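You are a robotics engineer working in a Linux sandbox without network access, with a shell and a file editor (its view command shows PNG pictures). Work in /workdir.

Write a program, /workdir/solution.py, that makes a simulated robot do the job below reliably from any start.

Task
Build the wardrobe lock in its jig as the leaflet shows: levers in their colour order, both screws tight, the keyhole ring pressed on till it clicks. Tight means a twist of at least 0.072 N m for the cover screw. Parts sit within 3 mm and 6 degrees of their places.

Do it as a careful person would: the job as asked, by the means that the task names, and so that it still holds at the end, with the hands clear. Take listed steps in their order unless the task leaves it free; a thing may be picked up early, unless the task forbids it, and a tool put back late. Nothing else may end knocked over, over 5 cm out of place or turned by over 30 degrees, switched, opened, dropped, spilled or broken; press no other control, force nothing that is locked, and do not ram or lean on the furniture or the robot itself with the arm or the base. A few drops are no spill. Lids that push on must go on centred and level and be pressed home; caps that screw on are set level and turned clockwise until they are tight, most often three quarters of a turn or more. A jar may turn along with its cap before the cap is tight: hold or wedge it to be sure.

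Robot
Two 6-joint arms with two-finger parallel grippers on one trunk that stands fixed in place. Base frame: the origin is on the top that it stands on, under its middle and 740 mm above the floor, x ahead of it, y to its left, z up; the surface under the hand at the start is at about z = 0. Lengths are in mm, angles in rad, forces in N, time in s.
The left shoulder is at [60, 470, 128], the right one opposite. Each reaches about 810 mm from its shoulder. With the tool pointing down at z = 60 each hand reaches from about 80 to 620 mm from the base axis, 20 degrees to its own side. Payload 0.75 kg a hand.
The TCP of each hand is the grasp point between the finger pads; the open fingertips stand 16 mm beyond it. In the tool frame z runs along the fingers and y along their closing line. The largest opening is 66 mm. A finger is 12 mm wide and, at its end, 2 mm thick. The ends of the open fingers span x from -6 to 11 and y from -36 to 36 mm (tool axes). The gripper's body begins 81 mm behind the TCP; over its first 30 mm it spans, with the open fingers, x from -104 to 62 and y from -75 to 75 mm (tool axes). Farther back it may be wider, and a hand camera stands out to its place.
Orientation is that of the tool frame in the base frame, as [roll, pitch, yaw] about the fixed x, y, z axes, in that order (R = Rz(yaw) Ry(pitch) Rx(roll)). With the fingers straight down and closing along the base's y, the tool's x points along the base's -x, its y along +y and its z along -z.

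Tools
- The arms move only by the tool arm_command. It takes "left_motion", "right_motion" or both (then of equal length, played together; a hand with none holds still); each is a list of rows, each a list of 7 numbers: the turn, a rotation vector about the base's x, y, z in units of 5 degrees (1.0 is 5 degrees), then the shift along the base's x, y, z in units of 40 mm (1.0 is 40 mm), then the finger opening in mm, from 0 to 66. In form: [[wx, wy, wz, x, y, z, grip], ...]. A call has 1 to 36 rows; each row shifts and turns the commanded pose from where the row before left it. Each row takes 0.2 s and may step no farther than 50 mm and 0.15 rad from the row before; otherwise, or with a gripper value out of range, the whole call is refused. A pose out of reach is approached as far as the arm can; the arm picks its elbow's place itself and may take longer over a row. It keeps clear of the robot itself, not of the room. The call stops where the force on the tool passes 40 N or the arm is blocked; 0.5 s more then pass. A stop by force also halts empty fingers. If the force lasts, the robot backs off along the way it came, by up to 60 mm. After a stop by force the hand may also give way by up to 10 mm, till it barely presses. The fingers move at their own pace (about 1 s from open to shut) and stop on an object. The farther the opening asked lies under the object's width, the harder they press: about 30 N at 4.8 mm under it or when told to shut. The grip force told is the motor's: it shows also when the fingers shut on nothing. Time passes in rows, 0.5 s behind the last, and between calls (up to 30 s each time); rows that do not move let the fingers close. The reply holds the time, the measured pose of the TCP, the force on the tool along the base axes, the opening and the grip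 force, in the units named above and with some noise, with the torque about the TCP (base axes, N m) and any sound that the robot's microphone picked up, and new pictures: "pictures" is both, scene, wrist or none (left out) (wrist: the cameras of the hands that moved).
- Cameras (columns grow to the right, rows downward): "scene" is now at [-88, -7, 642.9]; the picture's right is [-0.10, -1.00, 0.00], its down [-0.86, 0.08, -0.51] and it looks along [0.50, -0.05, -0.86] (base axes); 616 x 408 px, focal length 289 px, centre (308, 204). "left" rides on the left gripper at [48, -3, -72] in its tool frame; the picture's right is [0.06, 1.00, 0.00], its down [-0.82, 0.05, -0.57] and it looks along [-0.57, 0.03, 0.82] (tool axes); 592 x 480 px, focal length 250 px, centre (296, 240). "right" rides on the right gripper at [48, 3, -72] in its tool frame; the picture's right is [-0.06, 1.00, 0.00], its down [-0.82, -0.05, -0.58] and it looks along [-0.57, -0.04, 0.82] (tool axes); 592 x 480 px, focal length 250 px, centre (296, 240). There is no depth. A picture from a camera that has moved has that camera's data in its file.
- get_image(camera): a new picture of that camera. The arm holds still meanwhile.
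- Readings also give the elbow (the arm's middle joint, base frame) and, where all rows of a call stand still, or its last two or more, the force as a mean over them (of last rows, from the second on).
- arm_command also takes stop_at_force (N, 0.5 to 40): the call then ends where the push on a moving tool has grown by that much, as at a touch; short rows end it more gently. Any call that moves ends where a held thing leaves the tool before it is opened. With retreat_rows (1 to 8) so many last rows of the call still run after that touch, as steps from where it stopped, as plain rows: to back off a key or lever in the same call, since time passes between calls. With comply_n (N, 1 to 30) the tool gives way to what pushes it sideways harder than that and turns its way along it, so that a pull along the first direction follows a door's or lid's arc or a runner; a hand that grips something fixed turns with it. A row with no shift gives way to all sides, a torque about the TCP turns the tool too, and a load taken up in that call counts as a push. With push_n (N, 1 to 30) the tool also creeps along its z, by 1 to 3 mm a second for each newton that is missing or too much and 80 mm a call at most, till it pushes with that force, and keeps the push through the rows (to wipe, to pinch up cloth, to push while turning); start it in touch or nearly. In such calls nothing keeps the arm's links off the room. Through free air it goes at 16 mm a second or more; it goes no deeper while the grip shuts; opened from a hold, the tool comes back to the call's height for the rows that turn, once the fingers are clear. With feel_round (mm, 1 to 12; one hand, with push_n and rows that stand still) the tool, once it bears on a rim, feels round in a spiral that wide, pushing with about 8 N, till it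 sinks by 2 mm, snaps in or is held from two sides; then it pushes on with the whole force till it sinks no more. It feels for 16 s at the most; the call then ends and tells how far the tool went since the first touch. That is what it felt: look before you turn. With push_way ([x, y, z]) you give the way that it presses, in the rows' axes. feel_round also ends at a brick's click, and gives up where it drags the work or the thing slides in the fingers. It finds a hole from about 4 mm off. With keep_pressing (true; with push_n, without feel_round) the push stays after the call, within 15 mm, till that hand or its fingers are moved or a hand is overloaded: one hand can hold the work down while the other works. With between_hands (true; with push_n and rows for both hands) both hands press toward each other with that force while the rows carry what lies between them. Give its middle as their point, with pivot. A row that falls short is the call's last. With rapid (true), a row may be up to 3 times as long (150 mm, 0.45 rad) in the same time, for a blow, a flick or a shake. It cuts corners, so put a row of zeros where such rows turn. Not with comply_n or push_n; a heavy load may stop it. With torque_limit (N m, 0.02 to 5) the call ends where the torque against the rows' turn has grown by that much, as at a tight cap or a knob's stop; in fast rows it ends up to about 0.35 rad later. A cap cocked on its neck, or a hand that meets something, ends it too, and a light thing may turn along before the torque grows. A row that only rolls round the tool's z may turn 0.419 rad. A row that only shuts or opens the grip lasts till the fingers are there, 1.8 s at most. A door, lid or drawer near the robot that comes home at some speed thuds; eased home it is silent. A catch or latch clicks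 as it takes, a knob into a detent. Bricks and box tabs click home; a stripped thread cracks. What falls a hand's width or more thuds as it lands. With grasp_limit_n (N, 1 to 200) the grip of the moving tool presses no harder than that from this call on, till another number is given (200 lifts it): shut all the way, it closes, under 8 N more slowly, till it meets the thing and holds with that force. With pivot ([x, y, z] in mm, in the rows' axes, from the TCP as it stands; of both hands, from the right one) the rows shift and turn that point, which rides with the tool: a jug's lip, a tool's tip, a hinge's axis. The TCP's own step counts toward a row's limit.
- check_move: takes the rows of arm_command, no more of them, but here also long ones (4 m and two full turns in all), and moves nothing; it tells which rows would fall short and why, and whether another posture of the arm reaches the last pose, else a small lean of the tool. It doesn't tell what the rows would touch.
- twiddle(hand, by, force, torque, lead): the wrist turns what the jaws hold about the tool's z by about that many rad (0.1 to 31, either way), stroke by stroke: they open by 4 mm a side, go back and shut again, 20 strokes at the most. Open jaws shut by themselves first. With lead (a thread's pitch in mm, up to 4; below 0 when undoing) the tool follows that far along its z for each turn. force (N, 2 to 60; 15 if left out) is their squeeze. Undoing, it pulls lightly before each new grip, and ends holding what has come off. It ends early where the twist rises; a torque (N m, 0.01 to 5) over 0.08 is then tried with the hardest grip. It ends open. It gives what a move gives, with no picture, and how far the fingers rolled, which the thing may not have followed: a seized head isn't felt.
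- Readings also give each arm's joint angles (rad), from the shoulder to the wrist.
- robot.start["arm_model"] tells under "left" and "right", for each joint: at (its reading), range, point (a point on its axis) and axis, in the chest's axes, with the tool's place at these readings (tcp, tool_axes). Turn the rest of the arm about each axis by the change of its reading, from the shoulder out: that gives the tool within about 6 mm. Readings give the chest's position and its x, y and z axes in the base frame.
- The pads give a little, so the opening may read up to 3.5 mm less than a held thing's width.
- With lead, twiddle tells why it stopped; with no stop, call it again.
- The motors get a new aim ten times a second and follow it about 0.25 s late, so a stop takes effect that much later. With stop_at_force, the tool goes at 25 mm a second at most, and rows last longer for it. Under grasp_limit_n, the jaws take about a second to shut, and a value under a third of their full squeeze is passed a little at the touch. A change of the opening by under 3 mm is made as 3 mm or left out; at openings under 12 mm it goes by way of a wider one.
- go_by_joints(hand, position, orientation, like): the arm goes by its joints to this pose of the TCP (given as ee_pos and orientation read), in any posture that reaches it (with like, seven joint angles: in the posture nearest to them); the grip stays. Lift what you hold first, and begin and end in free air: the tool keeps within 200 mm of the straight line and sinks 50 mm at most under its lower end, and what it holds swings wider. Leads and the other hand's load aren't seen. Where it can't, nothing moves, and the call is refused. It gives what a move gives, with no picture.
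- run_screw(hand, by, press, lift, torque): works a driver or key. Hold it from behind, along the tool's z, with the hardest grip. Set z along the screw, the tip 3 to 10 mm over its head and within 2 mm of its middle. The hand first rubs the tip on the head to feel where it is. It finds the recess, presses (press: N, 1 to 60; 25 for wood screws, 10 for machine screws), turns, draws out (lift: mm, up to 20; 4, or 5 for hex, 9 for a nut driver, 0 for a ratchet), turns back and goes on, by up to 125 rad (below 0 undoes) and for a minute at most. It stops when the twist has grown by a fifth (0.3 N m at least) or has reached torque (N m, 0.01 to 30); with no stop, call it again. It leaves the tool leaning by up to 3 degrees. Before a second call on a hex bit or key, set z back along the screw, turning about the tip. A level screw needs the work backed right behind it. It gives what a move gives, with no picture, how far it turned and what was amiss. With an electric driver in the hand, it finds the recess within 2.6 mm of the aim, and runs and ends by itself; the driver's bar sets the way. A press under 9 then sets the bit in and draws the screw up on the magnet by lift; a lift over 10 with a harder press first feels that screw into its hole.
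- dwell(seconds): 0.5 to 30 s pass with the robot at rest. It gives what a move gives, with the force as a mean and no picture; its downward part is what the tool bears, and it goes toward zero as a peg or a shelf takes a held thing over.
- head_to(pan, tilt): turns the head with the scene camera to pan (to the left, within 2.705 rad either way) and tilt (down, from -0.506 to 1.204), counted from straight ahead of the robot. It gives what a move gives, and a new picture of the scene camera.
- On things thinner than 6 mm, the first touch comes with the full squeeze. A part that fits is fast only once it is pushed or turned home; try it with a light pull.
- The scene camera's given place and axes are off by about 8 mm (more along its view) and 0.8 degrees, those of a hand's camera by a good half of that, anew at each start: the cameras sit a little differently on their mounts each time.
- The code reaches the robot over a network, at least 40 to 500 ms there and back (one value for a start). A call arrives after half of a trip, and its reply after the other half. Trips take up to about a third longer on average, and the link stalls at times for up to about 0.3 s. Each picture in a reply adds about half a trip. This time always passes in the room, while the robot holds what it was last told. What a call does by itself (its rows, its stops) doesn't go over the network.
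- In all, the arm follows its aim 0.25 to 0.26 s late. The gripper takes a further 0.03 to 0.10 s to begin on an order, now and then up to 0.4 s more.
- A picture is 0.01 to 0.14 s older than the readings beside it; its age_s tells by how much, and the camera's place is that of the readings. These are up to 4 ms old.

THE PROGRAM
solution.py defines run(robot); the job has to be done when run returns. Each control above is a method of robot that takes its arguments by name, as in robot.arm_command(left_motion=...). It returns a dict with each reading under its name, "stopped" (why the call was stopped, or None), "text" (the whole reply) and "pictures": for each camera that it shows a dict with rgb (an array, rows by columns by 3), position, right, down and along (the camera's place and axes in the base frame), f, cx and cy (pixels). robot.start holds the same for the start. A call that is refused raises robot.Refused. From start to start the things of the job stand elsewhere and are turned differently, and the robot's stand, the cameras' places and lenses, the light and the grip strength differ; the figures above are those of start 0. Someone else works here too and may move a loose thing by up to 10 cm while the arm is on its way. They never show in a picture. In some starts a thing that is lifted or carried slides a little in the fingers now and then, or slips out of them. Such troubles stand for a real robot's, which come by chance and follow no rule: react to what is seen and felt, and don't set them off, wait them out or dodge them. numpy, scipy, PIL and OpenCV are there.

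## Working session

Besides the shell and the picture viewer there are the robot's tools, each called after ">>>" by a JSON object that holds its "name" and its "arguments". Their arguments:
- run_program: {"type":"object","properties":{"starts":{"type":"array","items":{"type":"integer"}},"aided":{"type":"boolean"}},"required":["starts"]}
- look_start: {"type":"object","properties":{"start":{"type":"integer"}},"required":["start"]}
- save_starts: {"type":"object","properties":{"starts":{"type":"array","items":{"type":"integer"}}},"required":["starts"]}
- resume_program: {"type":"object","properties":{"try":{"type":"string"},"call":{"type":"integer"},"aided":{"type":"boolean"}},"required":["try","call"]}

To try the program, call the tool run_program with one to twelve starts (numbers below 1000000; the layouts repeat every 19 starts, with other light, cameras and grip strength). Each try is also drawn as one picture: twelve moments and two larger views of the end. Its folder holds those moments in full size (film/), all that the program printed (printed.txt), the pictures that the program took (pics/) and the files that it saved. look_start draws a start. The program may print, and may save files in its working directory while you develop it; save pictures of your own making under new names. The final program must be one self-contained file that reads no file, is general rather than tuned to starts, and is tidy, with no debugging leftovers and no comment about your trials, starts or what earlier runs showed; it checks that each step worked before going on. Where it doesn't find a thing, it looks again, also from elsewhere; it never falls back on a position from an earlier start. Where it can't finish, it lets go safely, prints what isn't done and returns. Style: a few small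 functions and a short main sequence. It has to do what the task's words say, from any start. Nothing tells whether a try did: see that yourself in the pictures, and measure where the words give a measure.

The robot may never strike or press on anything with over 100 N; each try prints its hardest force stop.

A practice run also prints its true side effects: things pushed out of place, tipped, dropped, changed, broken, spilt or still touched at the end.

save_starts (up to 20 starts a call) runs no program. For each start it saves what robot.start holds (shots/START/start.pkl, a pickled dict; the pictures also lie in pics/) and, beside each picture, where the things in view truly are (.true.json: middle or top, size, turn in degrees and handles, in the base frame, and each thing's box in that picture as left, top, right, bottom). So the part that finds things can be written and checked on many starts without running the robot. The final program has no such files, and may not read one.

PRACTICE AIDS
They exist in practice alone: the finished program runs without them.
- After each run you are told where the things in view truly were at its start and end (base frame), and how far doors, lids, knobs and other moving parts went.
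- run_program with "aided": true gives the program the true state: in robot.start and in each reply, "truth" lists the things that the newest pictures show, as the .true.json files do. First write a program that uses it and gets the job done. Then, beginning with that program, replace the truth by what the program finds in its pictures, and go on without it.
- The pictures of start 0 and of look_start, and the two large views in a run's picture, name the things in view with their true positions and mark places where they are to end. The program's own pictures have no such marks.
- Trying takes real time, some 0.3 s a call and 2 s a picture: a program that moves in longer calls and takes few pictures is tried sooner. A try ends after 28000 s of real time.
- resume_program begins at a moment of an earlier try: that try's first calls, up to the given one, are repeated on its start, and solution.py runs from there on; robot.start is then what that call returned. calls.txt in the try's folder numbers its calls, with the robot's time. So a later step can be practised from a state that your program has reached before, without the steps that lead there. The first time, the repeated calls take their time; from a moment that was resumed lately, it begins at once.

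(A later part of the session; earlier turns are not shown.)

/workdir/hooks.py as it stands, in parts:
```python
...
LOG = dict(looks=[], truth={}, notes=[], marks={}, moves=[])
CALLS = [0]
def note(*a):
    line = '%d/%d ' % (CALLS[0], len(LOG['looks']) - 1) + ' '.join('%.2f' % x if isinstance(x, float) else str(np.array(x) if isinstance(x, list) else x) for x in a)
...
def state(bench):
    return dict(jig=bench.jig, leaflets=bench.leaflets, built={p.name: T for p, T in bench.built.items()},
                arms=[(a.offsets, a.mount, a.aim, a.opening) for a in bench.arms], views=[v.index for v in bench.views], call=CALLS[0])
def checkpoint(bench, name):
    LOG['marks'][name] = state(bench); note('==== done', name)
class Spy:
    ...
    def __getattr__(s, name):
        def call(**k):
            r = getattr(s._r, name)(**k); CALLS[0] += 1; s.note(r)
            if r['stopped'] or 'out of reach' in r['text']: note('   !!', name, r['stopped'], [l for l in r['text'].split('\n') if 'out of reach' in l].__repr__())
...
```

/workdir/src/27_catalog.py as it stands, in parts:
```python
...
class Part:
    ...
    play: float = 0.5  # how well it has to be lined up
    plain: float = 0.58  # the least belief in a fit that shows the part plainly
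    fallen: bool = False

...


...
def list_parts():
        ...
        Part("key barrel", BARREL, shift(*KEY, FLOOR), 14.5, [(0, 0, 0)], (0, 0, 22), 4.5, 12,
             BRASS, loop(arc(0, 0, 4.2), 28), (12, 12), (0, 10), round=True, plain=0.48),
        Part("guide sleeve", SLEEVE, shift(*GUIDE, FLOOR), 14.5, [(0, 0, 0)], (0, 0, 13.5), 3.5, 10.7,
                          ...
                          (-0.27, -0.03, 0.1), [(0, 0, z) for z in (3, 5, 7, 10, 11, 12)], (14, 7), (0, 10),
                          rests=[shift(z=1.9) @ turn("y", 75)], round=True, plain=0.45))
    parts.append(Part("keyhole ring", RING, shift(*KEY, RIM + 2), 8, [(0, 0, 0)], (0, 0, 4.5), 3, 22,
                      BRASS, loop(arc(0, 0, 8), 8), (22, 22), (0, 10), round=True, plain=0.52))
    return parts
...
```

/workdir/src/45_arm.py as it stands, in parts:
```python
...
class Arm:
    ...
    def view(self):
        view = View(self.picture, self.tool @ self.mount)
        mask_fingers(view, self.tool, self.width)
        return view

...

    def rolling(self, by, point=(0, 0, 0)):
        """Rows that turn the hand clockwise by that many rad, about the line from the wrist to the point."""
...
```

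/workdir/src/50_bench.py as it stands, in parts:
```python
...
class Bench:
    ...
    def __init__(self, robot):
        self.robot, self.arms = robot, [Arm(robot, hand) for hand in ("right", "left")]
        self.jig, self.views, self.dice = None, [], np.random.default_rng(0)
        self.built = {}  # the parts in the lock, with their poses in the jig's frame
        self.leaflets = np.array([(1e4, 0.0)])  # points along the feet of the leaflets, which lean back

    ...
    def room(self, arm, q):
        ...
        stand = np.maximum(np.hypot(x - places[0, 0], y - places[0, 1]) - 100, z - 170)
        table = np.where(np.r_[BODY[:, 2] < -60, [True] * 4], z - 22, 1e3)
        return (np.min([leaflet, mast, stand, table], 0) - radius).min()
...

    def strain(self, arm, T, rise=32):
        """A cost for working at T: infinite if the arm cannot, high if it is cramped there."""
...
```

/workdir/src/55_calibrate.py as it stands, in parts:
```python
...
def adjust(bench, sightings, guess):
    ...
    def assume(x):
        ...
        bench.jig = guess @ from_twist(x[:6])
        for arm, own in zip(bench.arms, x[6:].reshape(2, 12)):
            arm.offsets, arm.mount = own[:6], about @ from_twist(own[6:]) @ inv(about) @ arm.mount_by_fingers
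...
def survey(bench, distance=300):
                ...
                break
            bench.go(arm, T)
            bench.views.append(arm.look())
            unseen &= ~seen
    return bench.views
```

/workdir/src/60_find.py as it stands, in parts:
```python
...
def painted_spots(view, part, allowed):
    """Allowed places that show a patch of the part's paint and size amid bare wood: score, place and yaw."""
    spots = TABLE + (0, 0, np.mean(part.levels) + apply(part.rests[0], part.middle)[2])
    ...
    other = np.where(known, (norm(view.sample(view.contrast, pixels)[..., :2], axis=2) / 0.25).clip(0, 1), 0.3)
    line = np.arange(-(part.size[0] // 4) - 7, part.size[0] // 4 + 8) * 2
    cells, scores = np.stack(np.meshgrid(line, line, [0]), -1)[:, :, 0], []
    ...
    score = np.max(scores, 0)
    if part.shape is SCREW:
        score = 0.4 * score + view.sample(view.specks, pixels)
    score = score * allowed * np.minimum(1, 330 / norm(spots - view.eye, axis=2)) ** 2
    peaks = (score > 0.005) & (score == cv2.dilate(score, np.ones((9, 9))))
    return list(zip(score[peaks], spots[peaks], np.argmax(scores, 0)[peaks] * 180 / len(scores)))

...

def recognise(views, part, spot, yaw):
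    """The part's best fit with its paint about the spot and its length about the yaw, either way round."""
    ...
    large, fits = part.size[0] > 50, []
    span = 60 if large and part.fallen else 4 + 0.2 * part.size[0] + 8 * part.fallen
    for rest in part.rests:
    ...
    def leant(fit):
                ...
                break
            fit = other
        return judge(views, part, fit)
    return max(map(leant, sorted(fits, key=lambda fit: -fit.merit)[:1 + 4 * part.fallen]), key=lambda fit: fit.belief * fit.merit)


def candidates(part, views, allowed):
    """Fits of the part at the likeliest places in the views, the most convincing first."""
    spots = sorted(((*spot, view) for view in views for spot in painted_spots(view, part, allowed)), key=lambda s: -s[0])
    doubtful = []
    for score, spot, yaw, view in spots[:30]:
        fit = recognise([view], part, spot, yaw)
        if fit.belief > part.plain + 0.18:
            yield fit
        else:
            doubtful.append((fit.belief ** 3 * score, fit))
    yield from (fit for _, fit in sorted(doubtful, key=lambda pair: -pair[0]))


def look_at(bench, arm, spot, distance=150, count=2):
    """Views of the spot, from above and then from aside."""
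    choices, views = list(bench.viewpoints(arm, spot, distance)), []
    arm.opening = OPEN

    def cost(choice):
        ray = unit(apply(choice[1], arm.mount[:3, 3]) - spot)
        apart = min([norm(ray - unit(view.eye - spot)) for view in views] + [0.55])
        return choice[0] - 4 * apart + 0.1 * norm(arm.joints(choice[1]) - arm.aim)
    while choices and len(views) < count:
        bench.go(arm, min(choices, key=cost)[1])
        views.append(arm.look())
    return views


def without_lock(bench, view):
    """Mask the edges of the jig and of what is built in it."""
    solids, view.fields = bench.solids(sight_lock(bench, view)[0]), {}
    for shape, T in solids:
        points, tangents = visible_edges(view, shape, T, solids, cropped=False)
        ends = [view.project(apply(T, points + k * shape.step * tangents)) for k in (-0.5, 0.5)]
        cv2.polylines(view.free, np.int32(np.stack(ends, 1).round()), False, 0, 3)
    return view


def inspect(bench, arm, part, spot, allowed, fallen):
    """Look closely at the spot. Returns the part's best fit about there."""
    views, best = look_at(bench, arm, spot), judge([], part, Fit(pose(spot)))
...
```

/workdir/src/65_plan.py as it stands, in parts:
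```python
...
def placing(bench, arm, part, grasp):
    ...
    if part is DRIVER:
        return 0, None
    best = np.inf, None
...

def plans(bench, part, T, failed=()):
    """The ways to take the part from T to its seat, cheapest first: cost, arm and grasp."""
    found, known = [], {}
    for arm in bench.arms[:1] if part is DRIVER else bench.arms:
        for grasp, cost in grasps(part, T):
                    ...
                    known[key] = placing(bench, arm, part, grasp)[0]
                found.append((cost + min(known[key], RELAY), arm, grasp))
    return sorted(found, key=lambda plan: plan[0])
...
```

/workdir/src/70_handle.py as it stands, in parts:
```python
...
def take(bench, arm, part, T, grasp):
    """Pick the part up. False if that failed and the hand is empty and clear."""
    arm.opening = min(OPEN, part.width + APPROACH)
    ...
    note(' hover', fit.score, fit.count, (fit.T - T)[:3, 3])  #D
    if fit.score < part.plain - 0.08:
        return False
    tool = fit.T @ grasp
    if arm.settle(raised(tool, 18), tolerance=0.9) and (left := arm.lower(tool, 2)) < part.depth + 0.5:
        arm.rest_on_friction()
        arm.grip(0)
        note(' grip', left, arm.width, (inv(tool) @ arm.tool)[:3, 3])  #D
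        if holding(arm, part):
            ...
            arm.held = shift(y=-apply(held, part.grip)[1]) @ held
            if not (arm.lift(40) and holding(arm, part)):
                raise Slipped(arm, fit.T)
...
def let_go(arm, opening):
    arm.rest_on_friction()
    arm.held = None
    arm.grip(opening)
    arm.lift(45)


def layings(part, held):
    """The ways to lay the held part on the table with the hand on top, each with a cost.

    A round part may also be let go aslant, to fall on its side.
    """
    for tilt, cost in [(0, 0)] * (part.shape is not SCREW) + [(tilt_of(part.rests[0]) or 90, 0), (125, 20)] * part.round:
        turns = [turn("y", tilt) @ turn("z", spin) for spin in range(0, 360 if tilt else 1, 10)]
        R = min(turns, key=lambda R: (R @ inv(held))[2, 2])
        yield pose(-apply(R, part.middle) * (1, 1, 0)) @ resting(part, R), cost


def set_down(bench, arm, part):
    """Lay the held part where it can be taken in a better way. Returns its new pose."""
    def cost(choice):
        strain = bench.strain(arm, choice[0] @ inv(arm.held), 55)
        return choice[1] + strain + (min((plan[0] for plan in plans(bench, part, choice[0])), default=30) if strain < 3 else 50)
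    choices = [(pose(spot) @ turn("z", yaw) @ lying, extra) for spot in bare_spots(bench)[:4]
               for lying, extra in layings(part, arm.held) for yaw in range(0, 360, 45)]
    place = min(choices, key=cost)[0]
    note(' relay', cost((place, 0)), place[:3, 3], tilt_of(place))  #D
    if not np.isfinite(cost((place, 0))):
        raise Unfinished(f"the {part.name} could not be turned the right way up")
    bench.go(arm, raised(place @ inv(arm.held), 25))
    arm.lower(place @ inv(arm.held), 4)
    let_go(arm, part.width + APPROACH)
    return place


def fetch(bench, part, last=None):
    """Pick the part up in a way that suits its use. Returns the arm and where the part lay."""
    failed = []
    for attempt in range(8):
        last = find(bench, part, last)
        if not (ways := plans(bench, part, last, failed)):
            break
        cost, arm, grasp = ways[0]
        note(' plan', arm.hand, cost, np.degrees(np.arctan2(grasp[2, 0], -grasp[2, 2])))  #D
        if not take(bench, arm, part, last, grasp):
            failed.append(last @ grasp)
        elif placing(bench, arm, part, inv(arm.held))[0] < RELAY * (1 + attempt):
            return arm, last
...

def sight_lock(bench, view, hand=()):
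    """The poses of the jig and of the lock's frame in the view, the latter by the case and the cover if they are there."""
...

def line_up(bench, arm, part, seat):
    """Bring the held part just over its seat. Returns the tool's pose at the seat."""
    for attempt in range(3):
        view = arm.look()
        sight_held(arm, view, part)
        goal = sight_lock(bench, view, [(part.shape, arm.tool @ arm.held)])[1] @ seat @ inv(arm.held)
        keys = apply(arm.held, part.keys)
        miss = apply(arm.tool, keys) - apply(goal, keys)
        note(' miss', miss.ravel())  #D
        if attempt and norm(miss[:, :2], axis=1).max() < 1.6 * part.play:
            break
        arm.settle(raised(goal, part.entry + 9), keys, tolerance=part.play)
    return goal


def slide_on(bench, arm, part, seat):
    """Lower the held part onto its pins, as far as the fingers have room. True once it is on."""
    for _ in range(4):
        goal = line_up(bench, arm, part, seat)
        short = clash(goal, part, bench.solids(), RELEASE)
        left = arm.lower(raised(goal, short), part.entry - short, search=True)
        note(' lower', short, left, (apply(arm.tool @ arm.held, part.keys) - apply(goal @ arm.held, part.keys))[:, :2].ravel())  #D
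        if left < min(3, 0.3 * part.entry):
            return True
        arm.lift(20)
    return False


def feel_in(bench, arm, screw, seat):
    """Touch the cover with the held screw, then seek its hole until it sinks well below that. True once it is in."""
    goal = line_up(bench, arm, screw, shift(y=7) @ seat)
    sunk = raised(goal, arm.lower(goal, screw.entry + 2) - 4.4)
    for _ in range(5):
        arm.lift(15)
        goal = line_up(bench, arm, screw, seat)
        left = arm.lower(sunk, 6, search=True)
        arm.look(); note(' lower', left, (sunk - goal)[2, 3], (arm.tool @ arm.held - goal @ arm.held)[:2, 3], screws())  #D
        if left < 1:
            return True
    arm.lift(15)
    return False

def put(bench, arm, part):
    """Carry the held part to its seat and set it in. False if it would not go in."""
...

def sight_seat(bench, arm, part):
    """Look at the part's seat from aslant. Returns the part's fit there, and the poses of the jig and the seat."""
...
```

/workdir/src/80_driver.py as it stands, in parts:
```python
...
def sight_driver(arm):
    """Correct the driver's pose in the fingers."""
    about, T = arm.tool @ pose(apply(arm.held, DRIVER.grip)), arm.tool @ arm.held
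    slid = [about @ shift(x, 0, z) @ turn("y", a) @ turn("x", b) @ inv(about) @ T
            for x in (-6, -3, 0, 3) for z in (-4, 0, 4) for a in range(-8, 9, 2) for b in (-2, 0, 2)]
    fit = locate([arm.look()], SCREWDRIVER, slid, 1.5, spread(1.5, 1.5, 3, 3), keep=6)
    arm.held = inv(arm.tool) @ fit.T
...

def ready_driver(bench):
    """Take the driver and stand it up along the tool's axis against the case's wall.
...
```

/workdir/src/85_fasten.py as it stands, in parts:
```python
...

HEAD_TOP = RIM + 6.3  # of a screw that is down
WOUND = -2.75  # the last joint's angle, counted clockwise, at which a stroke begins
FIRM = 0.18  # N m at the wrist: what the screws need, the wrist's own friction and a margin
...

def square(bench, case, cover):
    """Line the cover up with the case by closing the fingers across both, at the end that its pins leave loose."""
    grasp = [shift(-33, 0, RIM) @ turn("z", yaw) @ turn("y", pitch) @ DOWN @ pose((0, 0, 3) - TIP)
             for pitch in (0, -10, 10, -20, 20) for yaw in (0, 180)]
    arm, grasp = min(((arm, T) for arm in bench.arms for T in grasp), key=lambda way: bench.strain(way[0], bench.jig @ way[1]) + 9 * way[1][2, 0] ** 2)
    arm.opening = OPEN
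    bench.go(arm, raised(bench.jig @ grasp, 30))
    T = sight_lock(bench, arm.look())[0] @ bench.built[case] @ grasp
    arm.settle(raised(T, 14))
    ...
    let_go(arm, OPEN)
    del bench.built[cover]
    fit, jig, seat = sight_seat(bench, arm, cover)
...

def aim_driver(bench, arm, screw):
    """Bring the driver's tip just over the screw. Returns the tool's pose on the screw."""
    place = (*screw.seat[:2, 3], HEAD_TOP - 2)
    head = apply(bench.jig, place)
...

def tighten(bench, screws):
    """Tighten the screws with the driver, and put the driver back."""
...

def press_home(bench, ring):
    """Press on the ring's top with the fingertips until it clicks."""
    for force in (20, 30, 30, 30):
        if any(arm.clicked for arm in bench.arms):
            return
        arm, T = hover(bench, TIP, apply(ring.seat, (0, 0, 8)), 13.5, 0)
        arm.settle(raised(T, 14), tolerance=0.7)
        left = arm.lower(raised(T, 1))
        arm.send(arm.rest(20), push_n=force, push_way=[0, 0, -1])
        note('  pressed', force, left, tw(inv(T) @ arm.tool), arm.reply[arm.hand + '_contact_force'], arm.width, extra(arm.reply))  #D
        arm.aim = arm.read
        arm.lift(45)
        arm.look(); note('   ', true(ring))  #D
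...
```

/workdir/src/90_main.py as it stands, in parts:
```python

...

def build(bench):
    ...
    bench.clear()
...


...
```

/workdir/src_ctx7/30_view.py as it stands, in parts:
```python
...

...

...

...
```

```bash
cd /workdir && cp -r src src_ctx8 && python - <<'E'
from sub import sub
import re
f='src/30_view.py'
sub(f,'''    """A picture with the pose of its camera and a mask of the pixels that the fingers leave free."""
''','''    """A picture with the pose of its camera, and masks of what the fingers leave free and of what is new in it."""
''')
sub(f,'''        self.free = np.ones(self.rgb.shape[:2], "u1")
''','''        self.free, self.fresh = np.ones((2, *self.rgb.shape[:2]), "u1")
        self.arm = self.tool = None
''')
sub(f,'''    def likeness(self''','''    def compare(self, before):
        """Count as new only what differs from an earlier view from about the same place."""
        ground = np.array([self.on_plane(self.centre + (u, v), 15) for u in (-150, 150) for v in (-150, 0)])
        warp = cv2.getPerspectiveTransform(*(view.project(ground).astype("f4") for view in (before, self)))
        old = cv2.warpPerspective(before.log, warp, self.free.shape[::-1], borderMode=cv2.BORDER_REPLICATE)
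        new = self.log - np.median((self.log - old)[self.free > 0], 0)
        gap = np.maximum(new - cv2.dilate(old, np.ones((3, 3))), cv2.erode(old, np.ones((3, 3))) - new).max(2)
        changed = cv2.blur((gap / self.faint).clip(0, 2), (3, 3)) > 0.9
        self.fresh = cv2.dilate(changed * self.free, np.ones((5, 5)))

    def likeness(self''')
sub(f,'strength = ridge * power /','strength = self.fresh * ridge * power /')
sub(f,'return offset, strength[best]','return offset, strength[best] * self.sample(self.fresh, pixels[None], cv2.INTER_NEAREST)[0]')
sub('src/45_arm.py','''        mask_fingers(view, self.tool, self.width)
''','''        view.arm, view.tool = self, self.tool
        mask_fingers(view, view.tool, self.width)
''')
f='src/50_bench.py'
sub(f,'''        self.jig, self.views, self.dice = None, [], np.random.default_rng(0)
''','''        self.jig, self.dice = None, np.random.default_rng(0)
        self.views, self.lock_views = [], []  # the latest of the table, and of the lock as it should be
''')
sub(f,'''    def strain(self''','''    def view_from(self, arm, T):
        arm.opening = OPEN
        self.go(arm, T)
        return arm.look()

    def view_again(self, before):
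        """A view from where an earlier one was taken, which marks what has changed."""
        before.arm.opening = OPEN
        self.go(before.arm, before.tool)
        before.arm.settle(before.tool, tolerance=2)
        view = before.arm.look()
        view.compare(before)
        note(' again', before.index, view.fresh.sum())  #D
        return view

    def strain(self''')
sub('src/55_calibrate.py','''            bench.go(arm, T)
            bench.views.append(arm.look())
''','''            bench.views.append(bench.view_from(arm, T))
''')
f='src/60_find.py'
s=open(f).read()
a=s.index('def candidates(')
s=s[:a]+'''def candidates(part, views, allowed):
    """Fits of the part at the likeliest places in the views, the most convincing first."""
    spots = sorted(((*spot, view) for view in views for spot in painted_spots(view, part, allowed)), key=lambda s: -s[0])
    doubtful = []
    for score, spot, yaw, view in spots[:30]:
        fit = recognise([view], part, spot, yaw)
        if fit.belief > part.plain + 0.18:
            yield fit
        else:
            doubtful.append((fit.belief ** 3 * score, fit))
    yield from (fit for _, fit in sorted(doubtful, key=lambda pair: -pair[0]))


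def look_at(bench, arm, spot):
    """Two close views of the spot, from above and then from aside."""
    choices, views = list(bench.viewpoints(arm, spot, 150)), []

    def cost(choice):
        ray = unit(apply(choice[1], arm.mount[:3, 3]) - spot)
        apart = min([norm(ray - unit(view.eye - spot)) for view in views] + [0.55])
        return choice[0] - 4 * apart + 0.1 * norm(arm.joints(choice[1]) - arm.aim)
    while choices and len(views) < 2:
        views.append(bench.view_from(arm, min(choices, key=cost)[1]))
    return views


def inspect(bench, views, part, spot, allowed):
    """The part's best fit about the spot."""
    best = judge([], part, Fit(pose(spot)))
    near = allowed & (norm((TABLE - spot)[..., :2], axis=2) < (25 if part.fallen else 45))
    spots = painted_spots(views[0], part, near)[:3 - part.fallen] if views else []
    for score, place, yaw in spots:
        if score > 0.5 * spots[0][0] and best.belief < part.plain + 0.18 * (not part.fallen):
            best = max(best, recognise(views, part, place, yaw, bench.solids()), key=lambda fit: fit.belief)
    note('inspect', part.name, part.fallen, best.belief, 'tilt', tilt_of(best.T), err(part, best.T), true(part) * part.fallen)  #D
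    return best


def open_table(bench, bar=(91, 53)):
    """The cells of the table where loose things may lie, bar those that are so near the jig's middle."""
    barred = (np.abs(apply(inv(bench.jig), TABLE))[..., :2] < bar).all(2)
    on_stand = norm((TABLE - bench.arms[0].chain.shoulder)[..., :2], axis=2) < 110
    return bench.before_leaflets(TABLE) & (norm(TABLE, axis=2) > 55) & ~barred & ~on_stand


def search_after(bench, part, last):
    """Fits of a part that has left the hand: where it last was, then wherever something has changed."""
    spot = np.minimum(apply(last, part.middle), (1e4, 1e4, 25))
    views = look_at(bench, handiest(bench, part, last), spot)
    if views:
        fit = locate(views, part.shape, [last], 10, spread(4, 4, 5, 5), bench.solids(), (0, -5))
        note('refit', part.name, judge(views, part, fit).belief, err(part, fit.T), true(part))  #D
        yield judge(views, part, fit)
    nearest = sorted(bench.views, key=lambda view: norm(view.on_plane(view.centre - (0, 100), 0) - spot))[:4]
    on_jig = norm(spot - bench.jig[:3, 3]) < 110
    for before in bench.lock_views + nearest if on_jig else nearest + bench.lock_views:
        allowed = open_table(bench, (60, 38) if bench.built and before in nearest else (0, 0))
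        view = bench.view_again(before)
        for score, place, _ in painted_spots(view, tumbled(part), allowed)[:2]:
            note('  change', score, place)  #D
            if score > 0.12:
                if norm((place - spot)[:2]) > 25:
                    spot, views = place, look_at(bench, handiest(bench, part, pose(place)), place)
                yield inspect(bench, [*views, view] if before in nearest else [view, *views], tumbled(part), place, allowed)


def search(bench, part, last):
    """Fits of the part: where it last was or where the survey shows it, then where new surveys do."""
    if last is not None:
        yield from search_after(bench, part, last)
    for attempt in range(last is not None, 4):
        allowed, tried = open_table(bench, (60, 38)) if attempt else open_table(bench), []
        for guess in candidates(part, survey(bench, 330 - 30 * attempt) if attempt else bench.views, allowed):
            spot = apply(guess.T, part.middle)
            if all(norm(spot - other) > 25 for other in tried):
                tried.append(spot)
                views = look_at(bench, handiest(bench, part, guess.T), spot)
                for kind in [part] + [tumbled(part)] * (attempt > 1):
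                    yield inspect(bench, views, kind, spot, allowed)
            if len(tried) > attempt + 1:
                break


def find(bench, part, last=None, mistaken=()):
    """The pose of a loose part, other than the mistaken ones."""
    for fit in search(bench, part, last):
        ruled_out = [*mistaken, *(T for shape, T in bench.solids() if shape is part.shape)]
        if fit.belief > part.plain and all(norm(apply(fit.T - T, part.middle)) > 5 for T in ruled_out):
            return fit.T
    raise Unfinished(f"the {part.name} was not found")
'''
open(f,'w').write(s)
sub(f,'''    """Allowed places that show a patch of the part's paint and size amid bare wood: score, place and yaw."""''','''    """Allowed places that show a patch of the part's paint and size, the best first: score, place and yaw.

    The patch has to lie amid bare wood or, if the part has fallen, to be new.
    """''')
sub(f,'''    line = np.arange(-(part''','''    if part.fallen:
        like, other = (like + 0.1) * view.sample(cv2.erode(view.fresh, np.ones((3, 3))), pixels), 0 * other
    line = np.arange(-(part''')
sub(f,'if part.shape is SCREW:\n','if part.shape is SCREW and not part.fallen:\n')
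sub(f,'''    return list(zip(score[peaks], spots[peaks], np.argmax(scores, 0)[peaks] * 180 / len(scores)))''','''    return sorted(zip(score[peaks], spots[peaks], np.argmax(scores, 0)[peaks] * 180 / len(scores)), key=lambda spot: -spot[0])''')
sub(f,'def recognise(views, part, spot, yaw):','def recognise(views, part, spot, yaw, solids=()):')
sub(f,'span = 60 if large and part.fallen else','span = 40 if large and part.fallen else')
sub(f,'''            fit = other
        return''','''            fit = other
        if part.fallen:
            fit = fit_edges(views, part.shape, fit.T, sigma, solids, (1.5, 1, 0.7), fit.T @ about)
        return''')

f='src/70_handle.py'
sub(f,'''    """Pick the part up. False if that failed and the hand is empty and clear."""''','''    """Pick the part up. False if that failed and the hand is empty and clear, None if the part is not there."""''')
sub(f,'''    if fit.score < part.plain - 0.08:
        return False''','''    if fit.score < part.plain - 0.05:
        return None''')
sub(f,'''    arm.rest_on_friction()
    arm.held = None
''','''    arm.held = None
    arm.rest_on_friction()
''')
s=open(f).read()
a,b=s.index('def layings('),s.index('def sight_lock(')
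s=s[:a]+'''def layings(part, held):
    """The ways to lay the held part on the table with the hand on top, each with a cost.

    A round part may also be let go aslant, to fall on its side. The last resort is to leave the part as it hangs.
    """
    ways = [(part.rests[0], 0)] * (part.shape is not SCREW) + [(DOWN @ held, 80)]
    for tilt, cost in [(tilt_of(part.rests[0]) or 90, 0), (125, 20)] * part.round:
        ways.append((min((turn("y", tilt) @ turn("z", spin) for spin in range(0, 360, 10)), key=lambda R: (R @ inv(held))[2, 2]), cost))
    return [(pose(-apply(R, part.middle) * (1, 1, 0)) @ resting(part, R), cost) for R, cost in ways]


def set_down(bench, arm, part):
    """Lay the held part where it can be taken in a better way. Returns its new pose."""
    def cost(choice):
        place, extra = choice
        strain = bench.strain(arm, place @ inv(arm.held), 55)
        strain += max(0, *(shape.depth(apply(inv(bench.jig) @ place, part.shape.points)) for shape in (JIG, TRAYS)))
        return extra + strain + (min((plan[0] for plan in plans(bench, part, place)), default=30) if extra + 10 * strain < 50 else 50)
    choices = [(pose(spot) @ turn("z", yaw) @ lying, extra) for spot in bare_spots(bench)[:4]
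               for lying, extra in layings(part, arm.held) for yaw in range(0, 360, 45)]
    place = min(choices, key=cost)[0]
    note(' relay', cost((place, 0)), place[:3, 3], tilt_of(place))  #D
    bench.go(arm, raised(place @ inv(arm.held), 25))
    arm.lower(place @ inv(arm.held), 4)
    let_go(arm, part.width + APPROACH)
    return place


def fetch(bench, part, last=None):
    """Pick the part up in a way that suits its use. Returns the arm."""
    failed, mistaken = [], []
    for attempt in range(8):
        last = find(bench, part, last, mistaken)
        if not (ways := plans(bench, part, last, failed)):
            mistaken.append(last)
            continue
        cost, arm, grasp = ways[0]
        note(' plan', arm.hand, cost, np.degrees(np.arctan2(grasp[2, 0], -grasp[2, 2])))  #D
        if not (taken := take(bench, arm, part, last, grasp)):
            mistaken += [last] * (taken is None and attempt > 0)
            failed.append(last @ grasp)
        elif placing(bench, arm, part, inv(arm.held))[0] < RELAY * (1 + attempt):
            return arm
        else:
            last = set_down(bench, arm, part)
    raise Unfinished(f"the {part.name} could not be picked up")


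'''+s[b:]
a,b=s.index('def line_up('),s.index('def put(')
s=s[:a]+'''def line_up(bench, arm, part, seat):
    """Bring the held part just over its seat. Returns the tool's pose at the seat, or None if that failed."""
    for attempt in range(5):
        view = arm.look()
        sight_held(arm, view, part)
        goal = sight_lock(bench, view, [(part.shape, arm.tool @ arm.held)])[1] @ seat @ inv(arm.held)
        keys = apply(arm.held, part.keys)
        miss = apply(arm.tool, keys) - apply(goal, keys)
        note(' miss', miss.ravel())  #D
        if attempt and norm(miss[:, :2], axis=1).max() < part.play * (1.3 + 0.4 * attempt):
            return goal
        if not np.isfinite(bench.strain(arm, goal)):
            return None
        arm.settle(raised(goal, part.entry + 9), keys, tolerance=part.play)
    return None


def slide_on(bench, arm, part, seat):
    """Lower the held part onto its pins, as far as the fingers have room. True once it is on."""
    for _ in range(4):
        if (goal := line_up(bench, arm, part, seat)) is None:
            break
        short = clash(goal, part, bench.solids(), RELEASE)
        left = arm.lower(raised(goal, short), part.entry - short, search=True)
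        note(' lower', short, left, (apply(arm.tool @ arm.held, part.keys) - apply(goal @ arm.held, part.keys))[:, :2].ravel())  #D
        if left < min(3, 0.3 * part.entry):
            return True
        arm.lift(20)
    return False


def feel_in(bench, arm, screw, seat):
    """Touch the cover with the held screw, then seek its hole until it sinks well below that. True once it is in."""
    sunk = None
    for _ in range(6):
        if (goal := line_up(bench, arm, screw, shift(y=7 * (sunk is None)) @ seat)) is None:
            break
        if sunk is None:
            sunk = raised(goal, arm.lower(goal, screw.entry + 2) - 4.4)
        elif arm.lower(sunk, 6, search=True) < 1:
            return True
        arm.lift(15)
    return False


'''+s[b:]
a=s.index('def sight_seat(')
s=s[:a]+'''def sight_seat(bench, view, part, seat):
    """The part's pose in the jig's frame if the view shows it on the seat, else None."""
    jig, lock = sight_lock(bench, view)
    seat, solids = lock @ seat, bench.solids(jig)
    fit = locate([view], part.shape, [seat], 1, spread(0.7, 2, 2, 3), solids, np.arange(0, part.entry + 2, 1.5))
    keys = [part.middle] if part.round else part.keys
    off = norm(np.cross(apply(fit.T - seat, keys), unit(apply(seat, keys) - view.eye)), axis=1).max()
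    askew = max(tilt_of(inv(seat) @ fit.T), abs(yaw_of(inv(seat) @ fit.T)) * (not part.round))
    sure = judge([view], part, fit).belief if "lever" in part.name else fit.score + 0.1 * part.round
    hollow = part.shape is COVER and shows_through(view, COVER, fit.T, solids) > 0.45
    note('seated', sure, 'off', off, 'askew', askew, hollow, true(part))  #D
    return inv(jig) @ fit.T if sure > 0.55 and off < part.leeway and askew < 5.5 and not hollow else None


def seated(bench, arm, part, seat=None):
    """Look at the lock from aslant, in doubt from two sides. If the part is in place, note it as built."""
    seat, middle = part.seat if seat is None else seat, apply(bench.jig, (0, 0, 15))
    choices = [(cost, T, unit(apply(T, arm.mount[:3, 3]) - middle)) for cost, T in bench.viewpoints(arm, middle, 165)]
    costs = np.array([cost + 12 * abs(ray[2] - 0.88) + 0.2 * norm(arm.joints(T) - arm.aim) + 2 * abs(T[:3, 1] @ bench.jig[:3, 1])
                      for cost, T, ray in choices])
    bench.built.pop(part, None)
    for _ in range(2):
        _, T, way = choices[costs.argmin()]
        view = bench.view_from(arm, T)
        if (place := sight_seat(bench, view, part, seat)) is not None:
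            bench.built[part], bench.lock_views = place if part.shape in (CASE, COVER) else seat, [view]
            return True
        costs += [4 * ray @ way for _, _, ray in choices]
    return False


def install(bench, part, last=None):
    """Put the part in its place and see that it sits there."""
    for _ in range(6):
        try:
            arm = fetch(bench, part, last)
            if not put(bench, arm, part):
                last = set_down(bench, arm, part)
                continue
            last = arm.tool @ arm.held
        except Slipped as slip:
            arm, last = slip.args
        let_go(arm, part.width + RELEASE)
        if norm((last - bench.jig @ part.seat)[:2, 3]) < 15 and seated(bench, arm, part):
            checkpoint(bench, part.name)  #D
            return
    raise Unfinished(f"the {part.name} could not be seated")
'''
open(f,'w').write(s)
sub(f,'''            if not (arm.lift(40)''','''            bench.origins.setdefault(part, (fit.T, arm.held))
            if not (arm.lift(40)''')
sub('src/50_bench.py','''        self.leaflets = np''','''        self.origins = {}  # where each thing lay, and how it was held, when it was first taken
        self.leaflets = np''')
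f='src/27_catalog.py'
sub(f,'''    plain: float''','''    leeway: float = 1.6  # how far from its seat it may seem to sit
    plain: float''')
sub(f,'round=True, plain=0.45','round=True, leeway=2.3, plain=0.45')
sub(f,'round=True, plain=0.52','round=True, leeway=2.3, plain=0.52')
sub(f,'round=True, plain=0.48','round=True, plain=0.52')
f='src/65_plan.py'
sub(f,'        return 0, None','        return 0 if arm is bench.arms[0] else np.inf, None')
sub(f,'bench.arms[:1] if part is DRIVER else bench.arms','bench.arms')
E
cat src/22_loft.py; python - <<'E'
import json,glob
for s in range(19):
    for f in glob.glob(f'/workdir/shots/{s}/pics/*scene*.true.json')[:1]:
        J=json.load(open(f)); J=J if isinstance(J,list) else J.get('things',J)
        print(s,[(t['centre'][:2],t['yaw']) for t in J if 'screwdriver' in t['name']],end=' ')
E
```

```text
class Loft(Shape):
    """A smooth body along z. Each section is z, radius and how far its flanks and corners bulge.

    Its edges are its outline and the sections listed in seams.
    """

    def __init__(self, sections, seams):
        a = np.linspace(0, 2 * np.pi, 49)
        knots = np.r_[0, np.cumsum(norm(np.diff(sections, axis=0), axis=1))]

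        def rings(at):
            z, r, bulge = PchipInterpolator(knots, sections)(at).T[..., None]
            r = r * (1 + bulge * (np.sin(2 * a) ** 2 + np.sin(a) ** 2))
            return np.dstack([r * np.cos(a), r * np.sin(a), z + 0 * a])
        super().__init__(lathes=[(0, 0, 0, [(r, z) for z, r, _ in sections])])
        self.skin = rings(np.linspace(0, knots[-1], int(knots[-1] / 2)))
        self.normals = unit(np.cross(*np.gradient(self.skin, axis=(1, 0))))
        self.seams = [sample_line(ring, self.step) for ring in rings(knots[seams])]

    def edges(self, eye):
        facing = (self.normals * (eye - self.skin)).sum(2)
        samples, skin = list(self.seams), np.dstack([self.skin, self.normals, facing])
        for a, b in ((skin[:, :-1], skin[:, 1:]), (skin[:-1], skin[1:])):
            crossing = a[..., 6] * b[..., 6] < 0
            a, b = a[crossing], b[crossing]
            outline = a + (b - a) * a[:, 6:] / (a - b)[:, 6:]
            samples.append((outline[:, :3], unit(np.cross(outline[:, 3:6], eye - outline[:, :3]))))
        return (np.vstack(part) for part in zip(*samples))
0 [([287.0, -436.0], -20.0)] 1 [([195.0, -336.0], 6.0)] 2 [([322.0, -453.0], 20.0)] 3 [([378.0, -397.0], 26.0)] 4 [([336.0, -294.0], 3.0)] 5 [([226.0, -372.0], 6.0)] 6 [([233.0, -387.0], -8.0)] 7 [([353.0, -401.0], 30.0)] 8 [([312.0, -512.0], 32.0)] 9 [([436.0, -352.0], -2.0)] 10 [([468.0, -328.0], -6.0)] 11 [([251.0, -364.0], 7.0)] 12 [([303.0, -406.0], 2.0)] 13 [([177.0, -329.0], -14.0)] 14 [([157.0, -326.0], -9.0)] 15 [([334.0, -354.0], -5.0)] 16 [([337.0, -426.0], -6.0)] 17 [([284.0, -487.0], 32.0)] 18 [([254.0, -358.0], 23.0)] 
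```

```bash
cd /workdir && python - <<'E'
from sub import sub
f='src/45_arm.py'
sub(f,'''    def rolling(self, by, point=(0, 0, 0)):''','''    def spin(self, opening, by):
        """Move the fingers, then turn the hand briskly clockwise by that many rad."""
        self.grip(opening)
        row = [*(self.chain.tool(self.aim)[:3, 2] * by / 16 / rad(5)).tolist(), 0, 0, 0, self.opening]
        self.aim[5] += by * self.chain.sense
        self.send([row] * 16, rapid=True)

    def rolling(self, by, point):''')
f='src/80_driver.py'
s=open(f).read()
s=s[:s.index('def ready_driver(')]+'''def stand_driver(bench, arm):
    """Stand the held driver up along the tool's axis, against the case's wall."""
    pitch = pitch_of(arm.held)
    swing(bench, arm, bench.jig @ DRIVER.seat, (max(10, pitch - 38), pitch), (0, -1.2))
    arm.send(arm.rows(arm.joints(pose(12 * bench.jig[:3, 0]) @ raised(arm.tool, 4)), 2))
    arm.held = shift(-3, 0, -2) @ inv(grasp_pose(DRIVER, 0, 0))
    arm.lift(45)
    sight_driver(arm)


def return_driver(bench, arm):
    """Lay the driver down where it was at first. Returns its pose."""
    home, first = bench.origins[DRIVER]
    roll = np.degrees(np.arcsin((home @ inv(first))[2, 1]))
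    corner = shift(*home[:2, 3], 3) @ turn("z", np.degrees(np.arctan2(-home[1, 2], -home[0, 2]))) @ turn("x", roll)
    swing(bench, arm, corner, (max(20, pitch_of(arm.held) - 20), pitch_of(arm.held)), (85, pitch_of(first)))
    let_go(arm, DRIVER.width + APPROACH)
    return home
'''
open(f,'w').write(s)
sub(f,'''    about, T = arm.tool @ pose(apply(arm.held, DRIVER.grip)), arm.tool @ arm.held
''','''    about, T = arm.tool @ pose(apply(arm.held, DRIVER.grip)), arm.tool @ arm.held
    if not holding(arm, DRIVER):
        raise Slipped(arm, T)
''')
f='src/85_fasten.py'
s=open(f).read()
a,b=s.index('    del bench.built[cover]'),s.index('def aim_driver(')
s=s[:a]+'''    return seated(bench, arm, cover)


def run_down(bench, screw):
    """Turn the screw down with the fingers until it bears on the cover. False if it is not in its hole then."""
    pinch = np.array([0.5, 0, 16])
    arm, T = hover(bench, pinch, (*screw.seat[:2, 3], RIM + 3), 18, WOUND)
    for _ in range(2):
        arm.settle(raised(T, 14), [pinch], tolerance=0.8)
        arm.lower(T, 2)
        arm.rest_on_friction()
        for _ in range(4):
            arm.spin(0, -2 * WOUND)
            note('  spun', arm.width, apply(arm.tool, pinch) - apply(T, pinch), np.degrees(arm.read[5]), arm.twist)  #D
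            arm.spin(18, 2 * WOUND)
        arm.lift(20)
    return seated(bench, arm, screw, shift(z=-TRAVEL) @ screw.seat)


'''+s[b:]
a,b=s.index('def tighten('),s.index('def press_home(')
s=s[:a]+'''def drive(bench, arm, loose):
    """Tighten the loose screws with the held driver, striking each off the list once it is tight."""
    for _ in range(16):
        if not loose:
            return
        if abs(pitch_of(arm.held)) > 14:
            stand_driver(bench, arm)
            continue
        T = aim_driver(bench, arm, loose[0])
        loose[:] = loose[1:] + loose[:1] * (not stroke(arm, arm.held[:3, 3], T))
        arm.send(arm.rows(np.r_[arm.aim[:5], arm.read[5] - 0.02 * arm.chain.sense]))
        arm.lift(22)
        arm.look(); note(' stroke', len(loose), screws())  #D


def tighten(bench, screws):
    """Tighten the screws with the driver, put the driver back and see that it lies there."""
    loose, last = list(screws), None
    for _ in range(5):
        try:
            arm = fetch(bench, DRIVER, last)
            drive(bench, arm, loose)
            home = return_driver(bench, arm)
            last = find(bench, DRIVER, home)
            if norm(apply(last - home, (0, 0, 100))) < 35 and last[:3, 2] @ home[:3, 2] > 0.93:
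                break
        except Slipped as slip:
            arm, last = slip.args
            let_go(arm, OPEN)
    else:
        raise Unfinished("the screwdriver could not be kept in hand")
    if loose:
        raise Unfinished(f"the {loose[0].name} is not tight")


'''+s[b:]
s=s.replace('''HEAD_TOP = RIM + 6.3  # of a screw that is down
''','''TRAVEL = 5.7  # of a screw, from where its thread takes until it is down
''').replace('place = (*screw.seat[:2, 3], HEAD_TOP - 2)','place = apply(screw.seat, (0, 0, 12 - TRAVEL))')
a=s.index('def press_home(')
s=s[:a]+'''def press_home(bench, ring):
    """Press on the ring's top with the fingertips until it clicks. False if it is not in place then."""
    for force in (20, 30, 30, 30):
        arm, T = hover(bench, TIP, apply(ring.seat, (0, 0, 8)), 13.5, 0)
        arm.settle(raised(T, 14), tolerance=0.7)
        arm.lower(raised(T, 1))
        arm.send(arm.rest(20), push_n=force, push_way=[0, 0, -1])
        note('  pressed', force, tw(inv(T) @ arm.tool), arm.reply[arm.hand + '_contact_force'], arm.width)  #D
        arm.aim = arm.read
        arm.lift(45)
        if not seated(bench, arm, ring):
            return False
        if any(arm.clicked for arm in bench.arms):
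            return True
    raise Unfinished("the keyhole ring did not click")
'''
open(f,'w').write(s)
sub(f,'def square(bench, case, cover):','def square(bench, cover):')
sub(f,'''at the end that its pins leave loose."""''','''at the end that its pins leave loose.

    False if it is not in place then.
    """''')
sub(f,'T = sight_lock(bench, arm.look())[0] @ bench.built[case] @ grasp','T = bench.solids(sight_lock(bench, arm.look())[0])[1][1] @ grasp')
open('src/90_main.py','w').write('''

# ---------------------------------------------------------------- the job

def secure(bench, part, work):
    """Do the work that fixes a seated part, and seat the part anew if that unseats it."""
    for _ in range(3):
        if work(bench, part):
            checkpoint(bench, part.name + ' secured')  #D
            return
        install(bench, part, bench.jig @ part.seat)
    raise Unfinished(f"the {part.name} does not stay in place")


def build(bench, parts):
    *works, cover, first, second, ring = parts
    bench.clear()
    calibrate(bench)
    survey(bench)
    checkpoint(bench, 'survey')  #D
    for part in (*works, cover):
        install(bench, part)
    secure(bench, cover, square)
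    survey(bench)
    for screw in (first, second):
        install(bench, screw)
    for screw in (first, second):
        secure(bench, screw, run_down)
    tighten(bench, (first, second))
    checkpoint(bench, 'tight')  #D
    for arm in bench.arms:
        arm.clicked = False
    install(bench, ring)
    secure(bench, ring, press_home)


def run(robot):
    bench, parts = Bench(robot), list_parts()
    LOG['bench'] = bench  #D
    try:
        build(bench, parts)
        print("Done: the lock is built, both screws are tight and the keyhole ring has clicked.")
    except (Unfinished, robot.Refused) as problem:
        missing = [part.name for part in parts if part not in bench.built]
        print(f"Not done: {problem}. Parts that are not in the lock: {', '.join(missing) or 'none'}.")
        for arm in bench.arms:
            if arm.held is not None:
                arm.held = None
                arm.lower(shift(z=TIP[2] + 3))
                let_go(arm, arm.width + APPROACH)
    bench.clear()
''')
f='hooks.py'
sub(f,"    LOG['marks'][name] = state(bench); note('==== done', name)","    LOG['marks'][name] = state(bench); note('==== done', name, 'wall %.0f cpu %.0f sim %.0f' % (time.time() - WALL, time.process_time(), SIM[0]))")
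sub(f,"CALLS = [0]\n","CALLS, SIM, WALL = [0], [0], time.time()\n")
sub(f,"CALLS[0] += 1; s.note(r)","CALLS[0] += 1; s.note(r); SIM[0] = r['time_s']")
sub(f,"views=[v.index for v in bench.views],","views=[v.index for v in bench.views], lock_views=[v.index for v in bench.lock_views],")
open('drops.py','w').write('''

# ---- reduced job with deliberate drops (development only)
DROP_RATE, N_LEVERS, FAST = 0.6, 2, True
_list_parts, _put, _drive, _calibrate, _run_down = list_parts, put, drive, calibrate, run_down
RNG, DROPPED = [None], set()
def list_parts():
    P = _list_parts(); RNG[0] = np.random.default_rng(int(abs(sum(LOG['start']['left_ee_pos']) * 10)) + int(WALL) // 600)
    levers = [P[4 + i] for i in sorted(RNG[0].choice(6, N_LEVERS, replace=False))]
    return P[:4] + [replace(l, seat=P[4 + i].seat, entry=P[4 + i].entry) for i, l in enumerate(levers)] + P[10:]
def maybe_drop(bench, arm, part, T):
    r = RNG[0]
    if part.name in DROPPED: return
    DROPPED.add(part.name)
    if r.random() > DROP_RATE * (0.4 if part.shape in (CASE, COVER) else 1): return
    aside = r.normal(0, r.choice([2, 2, 20, 40]), 2)
    T = shift(*aside, r.uniform(0, 30) if norm(aside) < 8 else 32) @ T
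    if not within_reach(arm.joints(raised(T, 32))): return
    bench.go(arm, T)
    last, arm.held = arm.tool @ arm.held, None
    arm.grip(part.width + 12); note('#### DROP', part.name, aside, last[2, 3])
    raise Slipped(arm, last)
def put(bench, arm, part):
    maybe_drop(bench, arm, part, raised(placing(bench, arm, part, inv(arm.held))[1], part.entry + 10))
    return _put(bench, arm, part)
def drive(bench, arm, loose):
    if loose:
        stand_driver(bench, arm)
        maybe_drop(bench, arm, DRIVER, raised(arm.tool, -20))
    if FAST and loose:
        for s in loose: aim_driver(bench, arm, s); arm.lift(22)
        loose.clear()
    _drive(bench, arm, loose)
def run_down(bench, screw):
    if FAST and 'second' in screw.name: return True
    return _run_down(bench, screw)
''')
E
./build.sh hooks.py drops.py; python -m pyflakes solution.py 2>/dev/null | head; cat > t2.py <<'E'
from dev import *
import dev
b,L,P=bench_of('047_start3','guide sleeve')
b.views=[look_view(L['looks'][i]) for i in L['marks']['guide sleeve']['views']]
b.go=lambda *a: True
dev.let_go=lambda *a: None
for name,pitch in (('red lever',16),('key barrel',80),('first screw',85),('keyhole ring',150),('screwdriver',87)):
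    part=P.get(name,DRIVER); arm=b.arms[1]; arm.held=inv(grasp_pose(part,0,pitch)); arm.lower=lambda *a: 0
    t=time.time(); T=set_down(b,arm,part); print(name,T[:3,3],tilt_of(T),yaw_of(T),plans(b,part,T)[0][:2][0],time.time()-t)
for i,n in ((46,'guide sleeve'),(52,'red lever'),(46,'red lever')):
    print(sight_seat(b,look_view(L['looks'][i]),P[n],P[n].seat) is not None)
b.view_from=lambda arm,T: (print(T[:3,3],yaw_of(T),tilt_of(T)),look_view(L['looks'][46]))[1]
print(seated(b,b.arms[1],P['red lever']))
E
python t2.py
```

```text
1948 solution.py
red lever [181.   -0.1  -2.4] 0.0 0.0 3.521831794967675 2.7950961589813232
key barrel [ 140.  -108.     5.9] 90.0 -153.434948822922 8.643928429827902 5.891368389129639
first screw [134.54 -45.46   1.44] 75.0 -135.00000000000006 2.0201320436620316 7.24288535118103
keyhole ring [144.99 -35.01  12.82] 125.00000000000001 -135.0 12.898023835011294 1.9958176612854004
screwdriver [ 249.3 -149.3    0.7] 87.0 -45.00000000000002 0.22745223971165646 2.113530158996582
True
True
False
[224.04 -26.85 121.73] 180.0 160.00000000000003
[279.15 -19.51 121.73] 29.999999999999996 160.00000000000003
False
```

```bash
cd /workdir && cat > t2.py <<'E'
from dev import *
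import dev
b,L,P=bench_of('047_start3','bolt')
for name in ('key barrel','guide sleeve','keyhole ring'):
  part=P[name]
  for yaw in (0,90,180,270):
    T=shift(140,-40)@turn('z',yaw)@resting(part,turn('y',90))
    c,arm,g=plans(b,part,T)[0]
    pc,tool=placing(b,arm,part,g)
    print(name,yaw,'%.1f'%c,arm.hand,'pitch %.0f'%tilt_of(g),'strain %.1f'%b.strain(arm,T@g,55),'placing %.1f'%pc,tool is not None and clash(tool,part,b.solids(),RELEASE))
E
python t2.py
```

```text
key barrel 0 8.6 right pitch 120 strain 2.0 placing 4.3 0
key barrel 90 8.7 right pitch 120 strain 2.2 placing 4.3 0
key barrel 180 12.2 left pitch 90 strain 0.2 placing inf False
key barrel 270 9.4 right pitch 120 strain 2.4 placing 4.4 0.4355134338332789
guide sleeve 0 10.2 left pitch 120 strain 0.8 placing inf False
guide sleeve 90 10.1 left pitch 120 strain 0.7 placing inf False
guide sleeve 180 12.1 left pitch 90 strain 0.1 placing inf False
guide sleeve 270 10.6 right pitch 120 strain 0.8 placing inf False
keyhole ring 0 6.3 right pitch 135 strain 4.0 placing 2.3 0
keyhole ring 90 6.4 right pitch 120 strain 1.1 placing 3.1 0
keyhole ring 180 9.3 right pitch 135 strain 5.5 placing 2.3 0
keyhole ring 270 7.1 right pitch 120 strain 1.3 placing 3.1 0
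```

```bash
cd /workdir && python - <<'E'
from sub import sub
f='src/50_bench.py'
sub(f,"[True] * 4], z - 22, 1e3)","[True] * 4], z - np.where(x < self.jig[0, 3] - 70, 11, 22), 1e3)")
sub(f,"self.jig, self.dice = None,","self.jig, self.dice = np.eye(4),")
f='src/65_plan.py'
sub(f,"def plans(bench, part, T, failed=()):","def plans(bench, part, T, failed=(), relay=RELAY):")
sub(f,"min(known[key], RELAY)","min(known[key], relay)")
f='src/70_handle.py'
sub(f,"plans(bench, part, place))","plans(bench, part, place, relay=25))")
sub(f,'''        last = find(bench, part, last, mistaken)
        if not (ways := plans(bench, part, last, failed)):''','''        last = find(bench, part, last, mistaken)
        if not (ways := plans(bench, part, last, failed, relay)):''')
sub(f,"    failed, mistaken = [], []\n","    failed, mistaken, relay = [], [], RELAY\n")
sub(f,"[0] < RELAY * (1 + attempt):","[0] < relay + 2:")
sub(f,'''        else:
            last = set_down(bench, arm, part)
    raise''','''        else:
            last, relay = set_down(bench, arm, part), relay + RELAY
    raise''')
E
python t2.py; ./build.sh hooks.py drops.py
```

```text
key barrel 0 5.8 right pitch 120 strain 2.0 placing 1.5 0
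key barrel 90 4.6 right pitch 120 strain 0.8 placing 1.5 0
key barrel 180 12.2 left pitch 90 strain 0.2 placing inf False
key barrel 270 5.1 right pitch 125 strain 2.5 placing 0.7 0
guide sleeve 0 9.3 right pitch 120 strain 2.0 placing 5.1 6.288001003695054
guide sleeve 90 7.7 right pitch 125 strain 2.5 placing 3.3 6.409405066086588
guide sleeve 180 12.1 left pitch 90 strain 0.1 placing inf False
guide sleeve 270 7.6 right pitch 125 strain 2.4 placing 3.3 6.409405066086588
keyhole ring 0 4.5 right pitch 120 strain 1.1 placing 1.2 0
keyhole ring 90 3.7 right pitch 120 strain 0.4 placing 1.2 0
keyhole ring 180 7.3 right pitch 135 strain 5.0 placing 0.8 0
keyhole ring 270 3.8 right pitch 125 strain 1.4 placing 0.6 0
1948 solution.py
```

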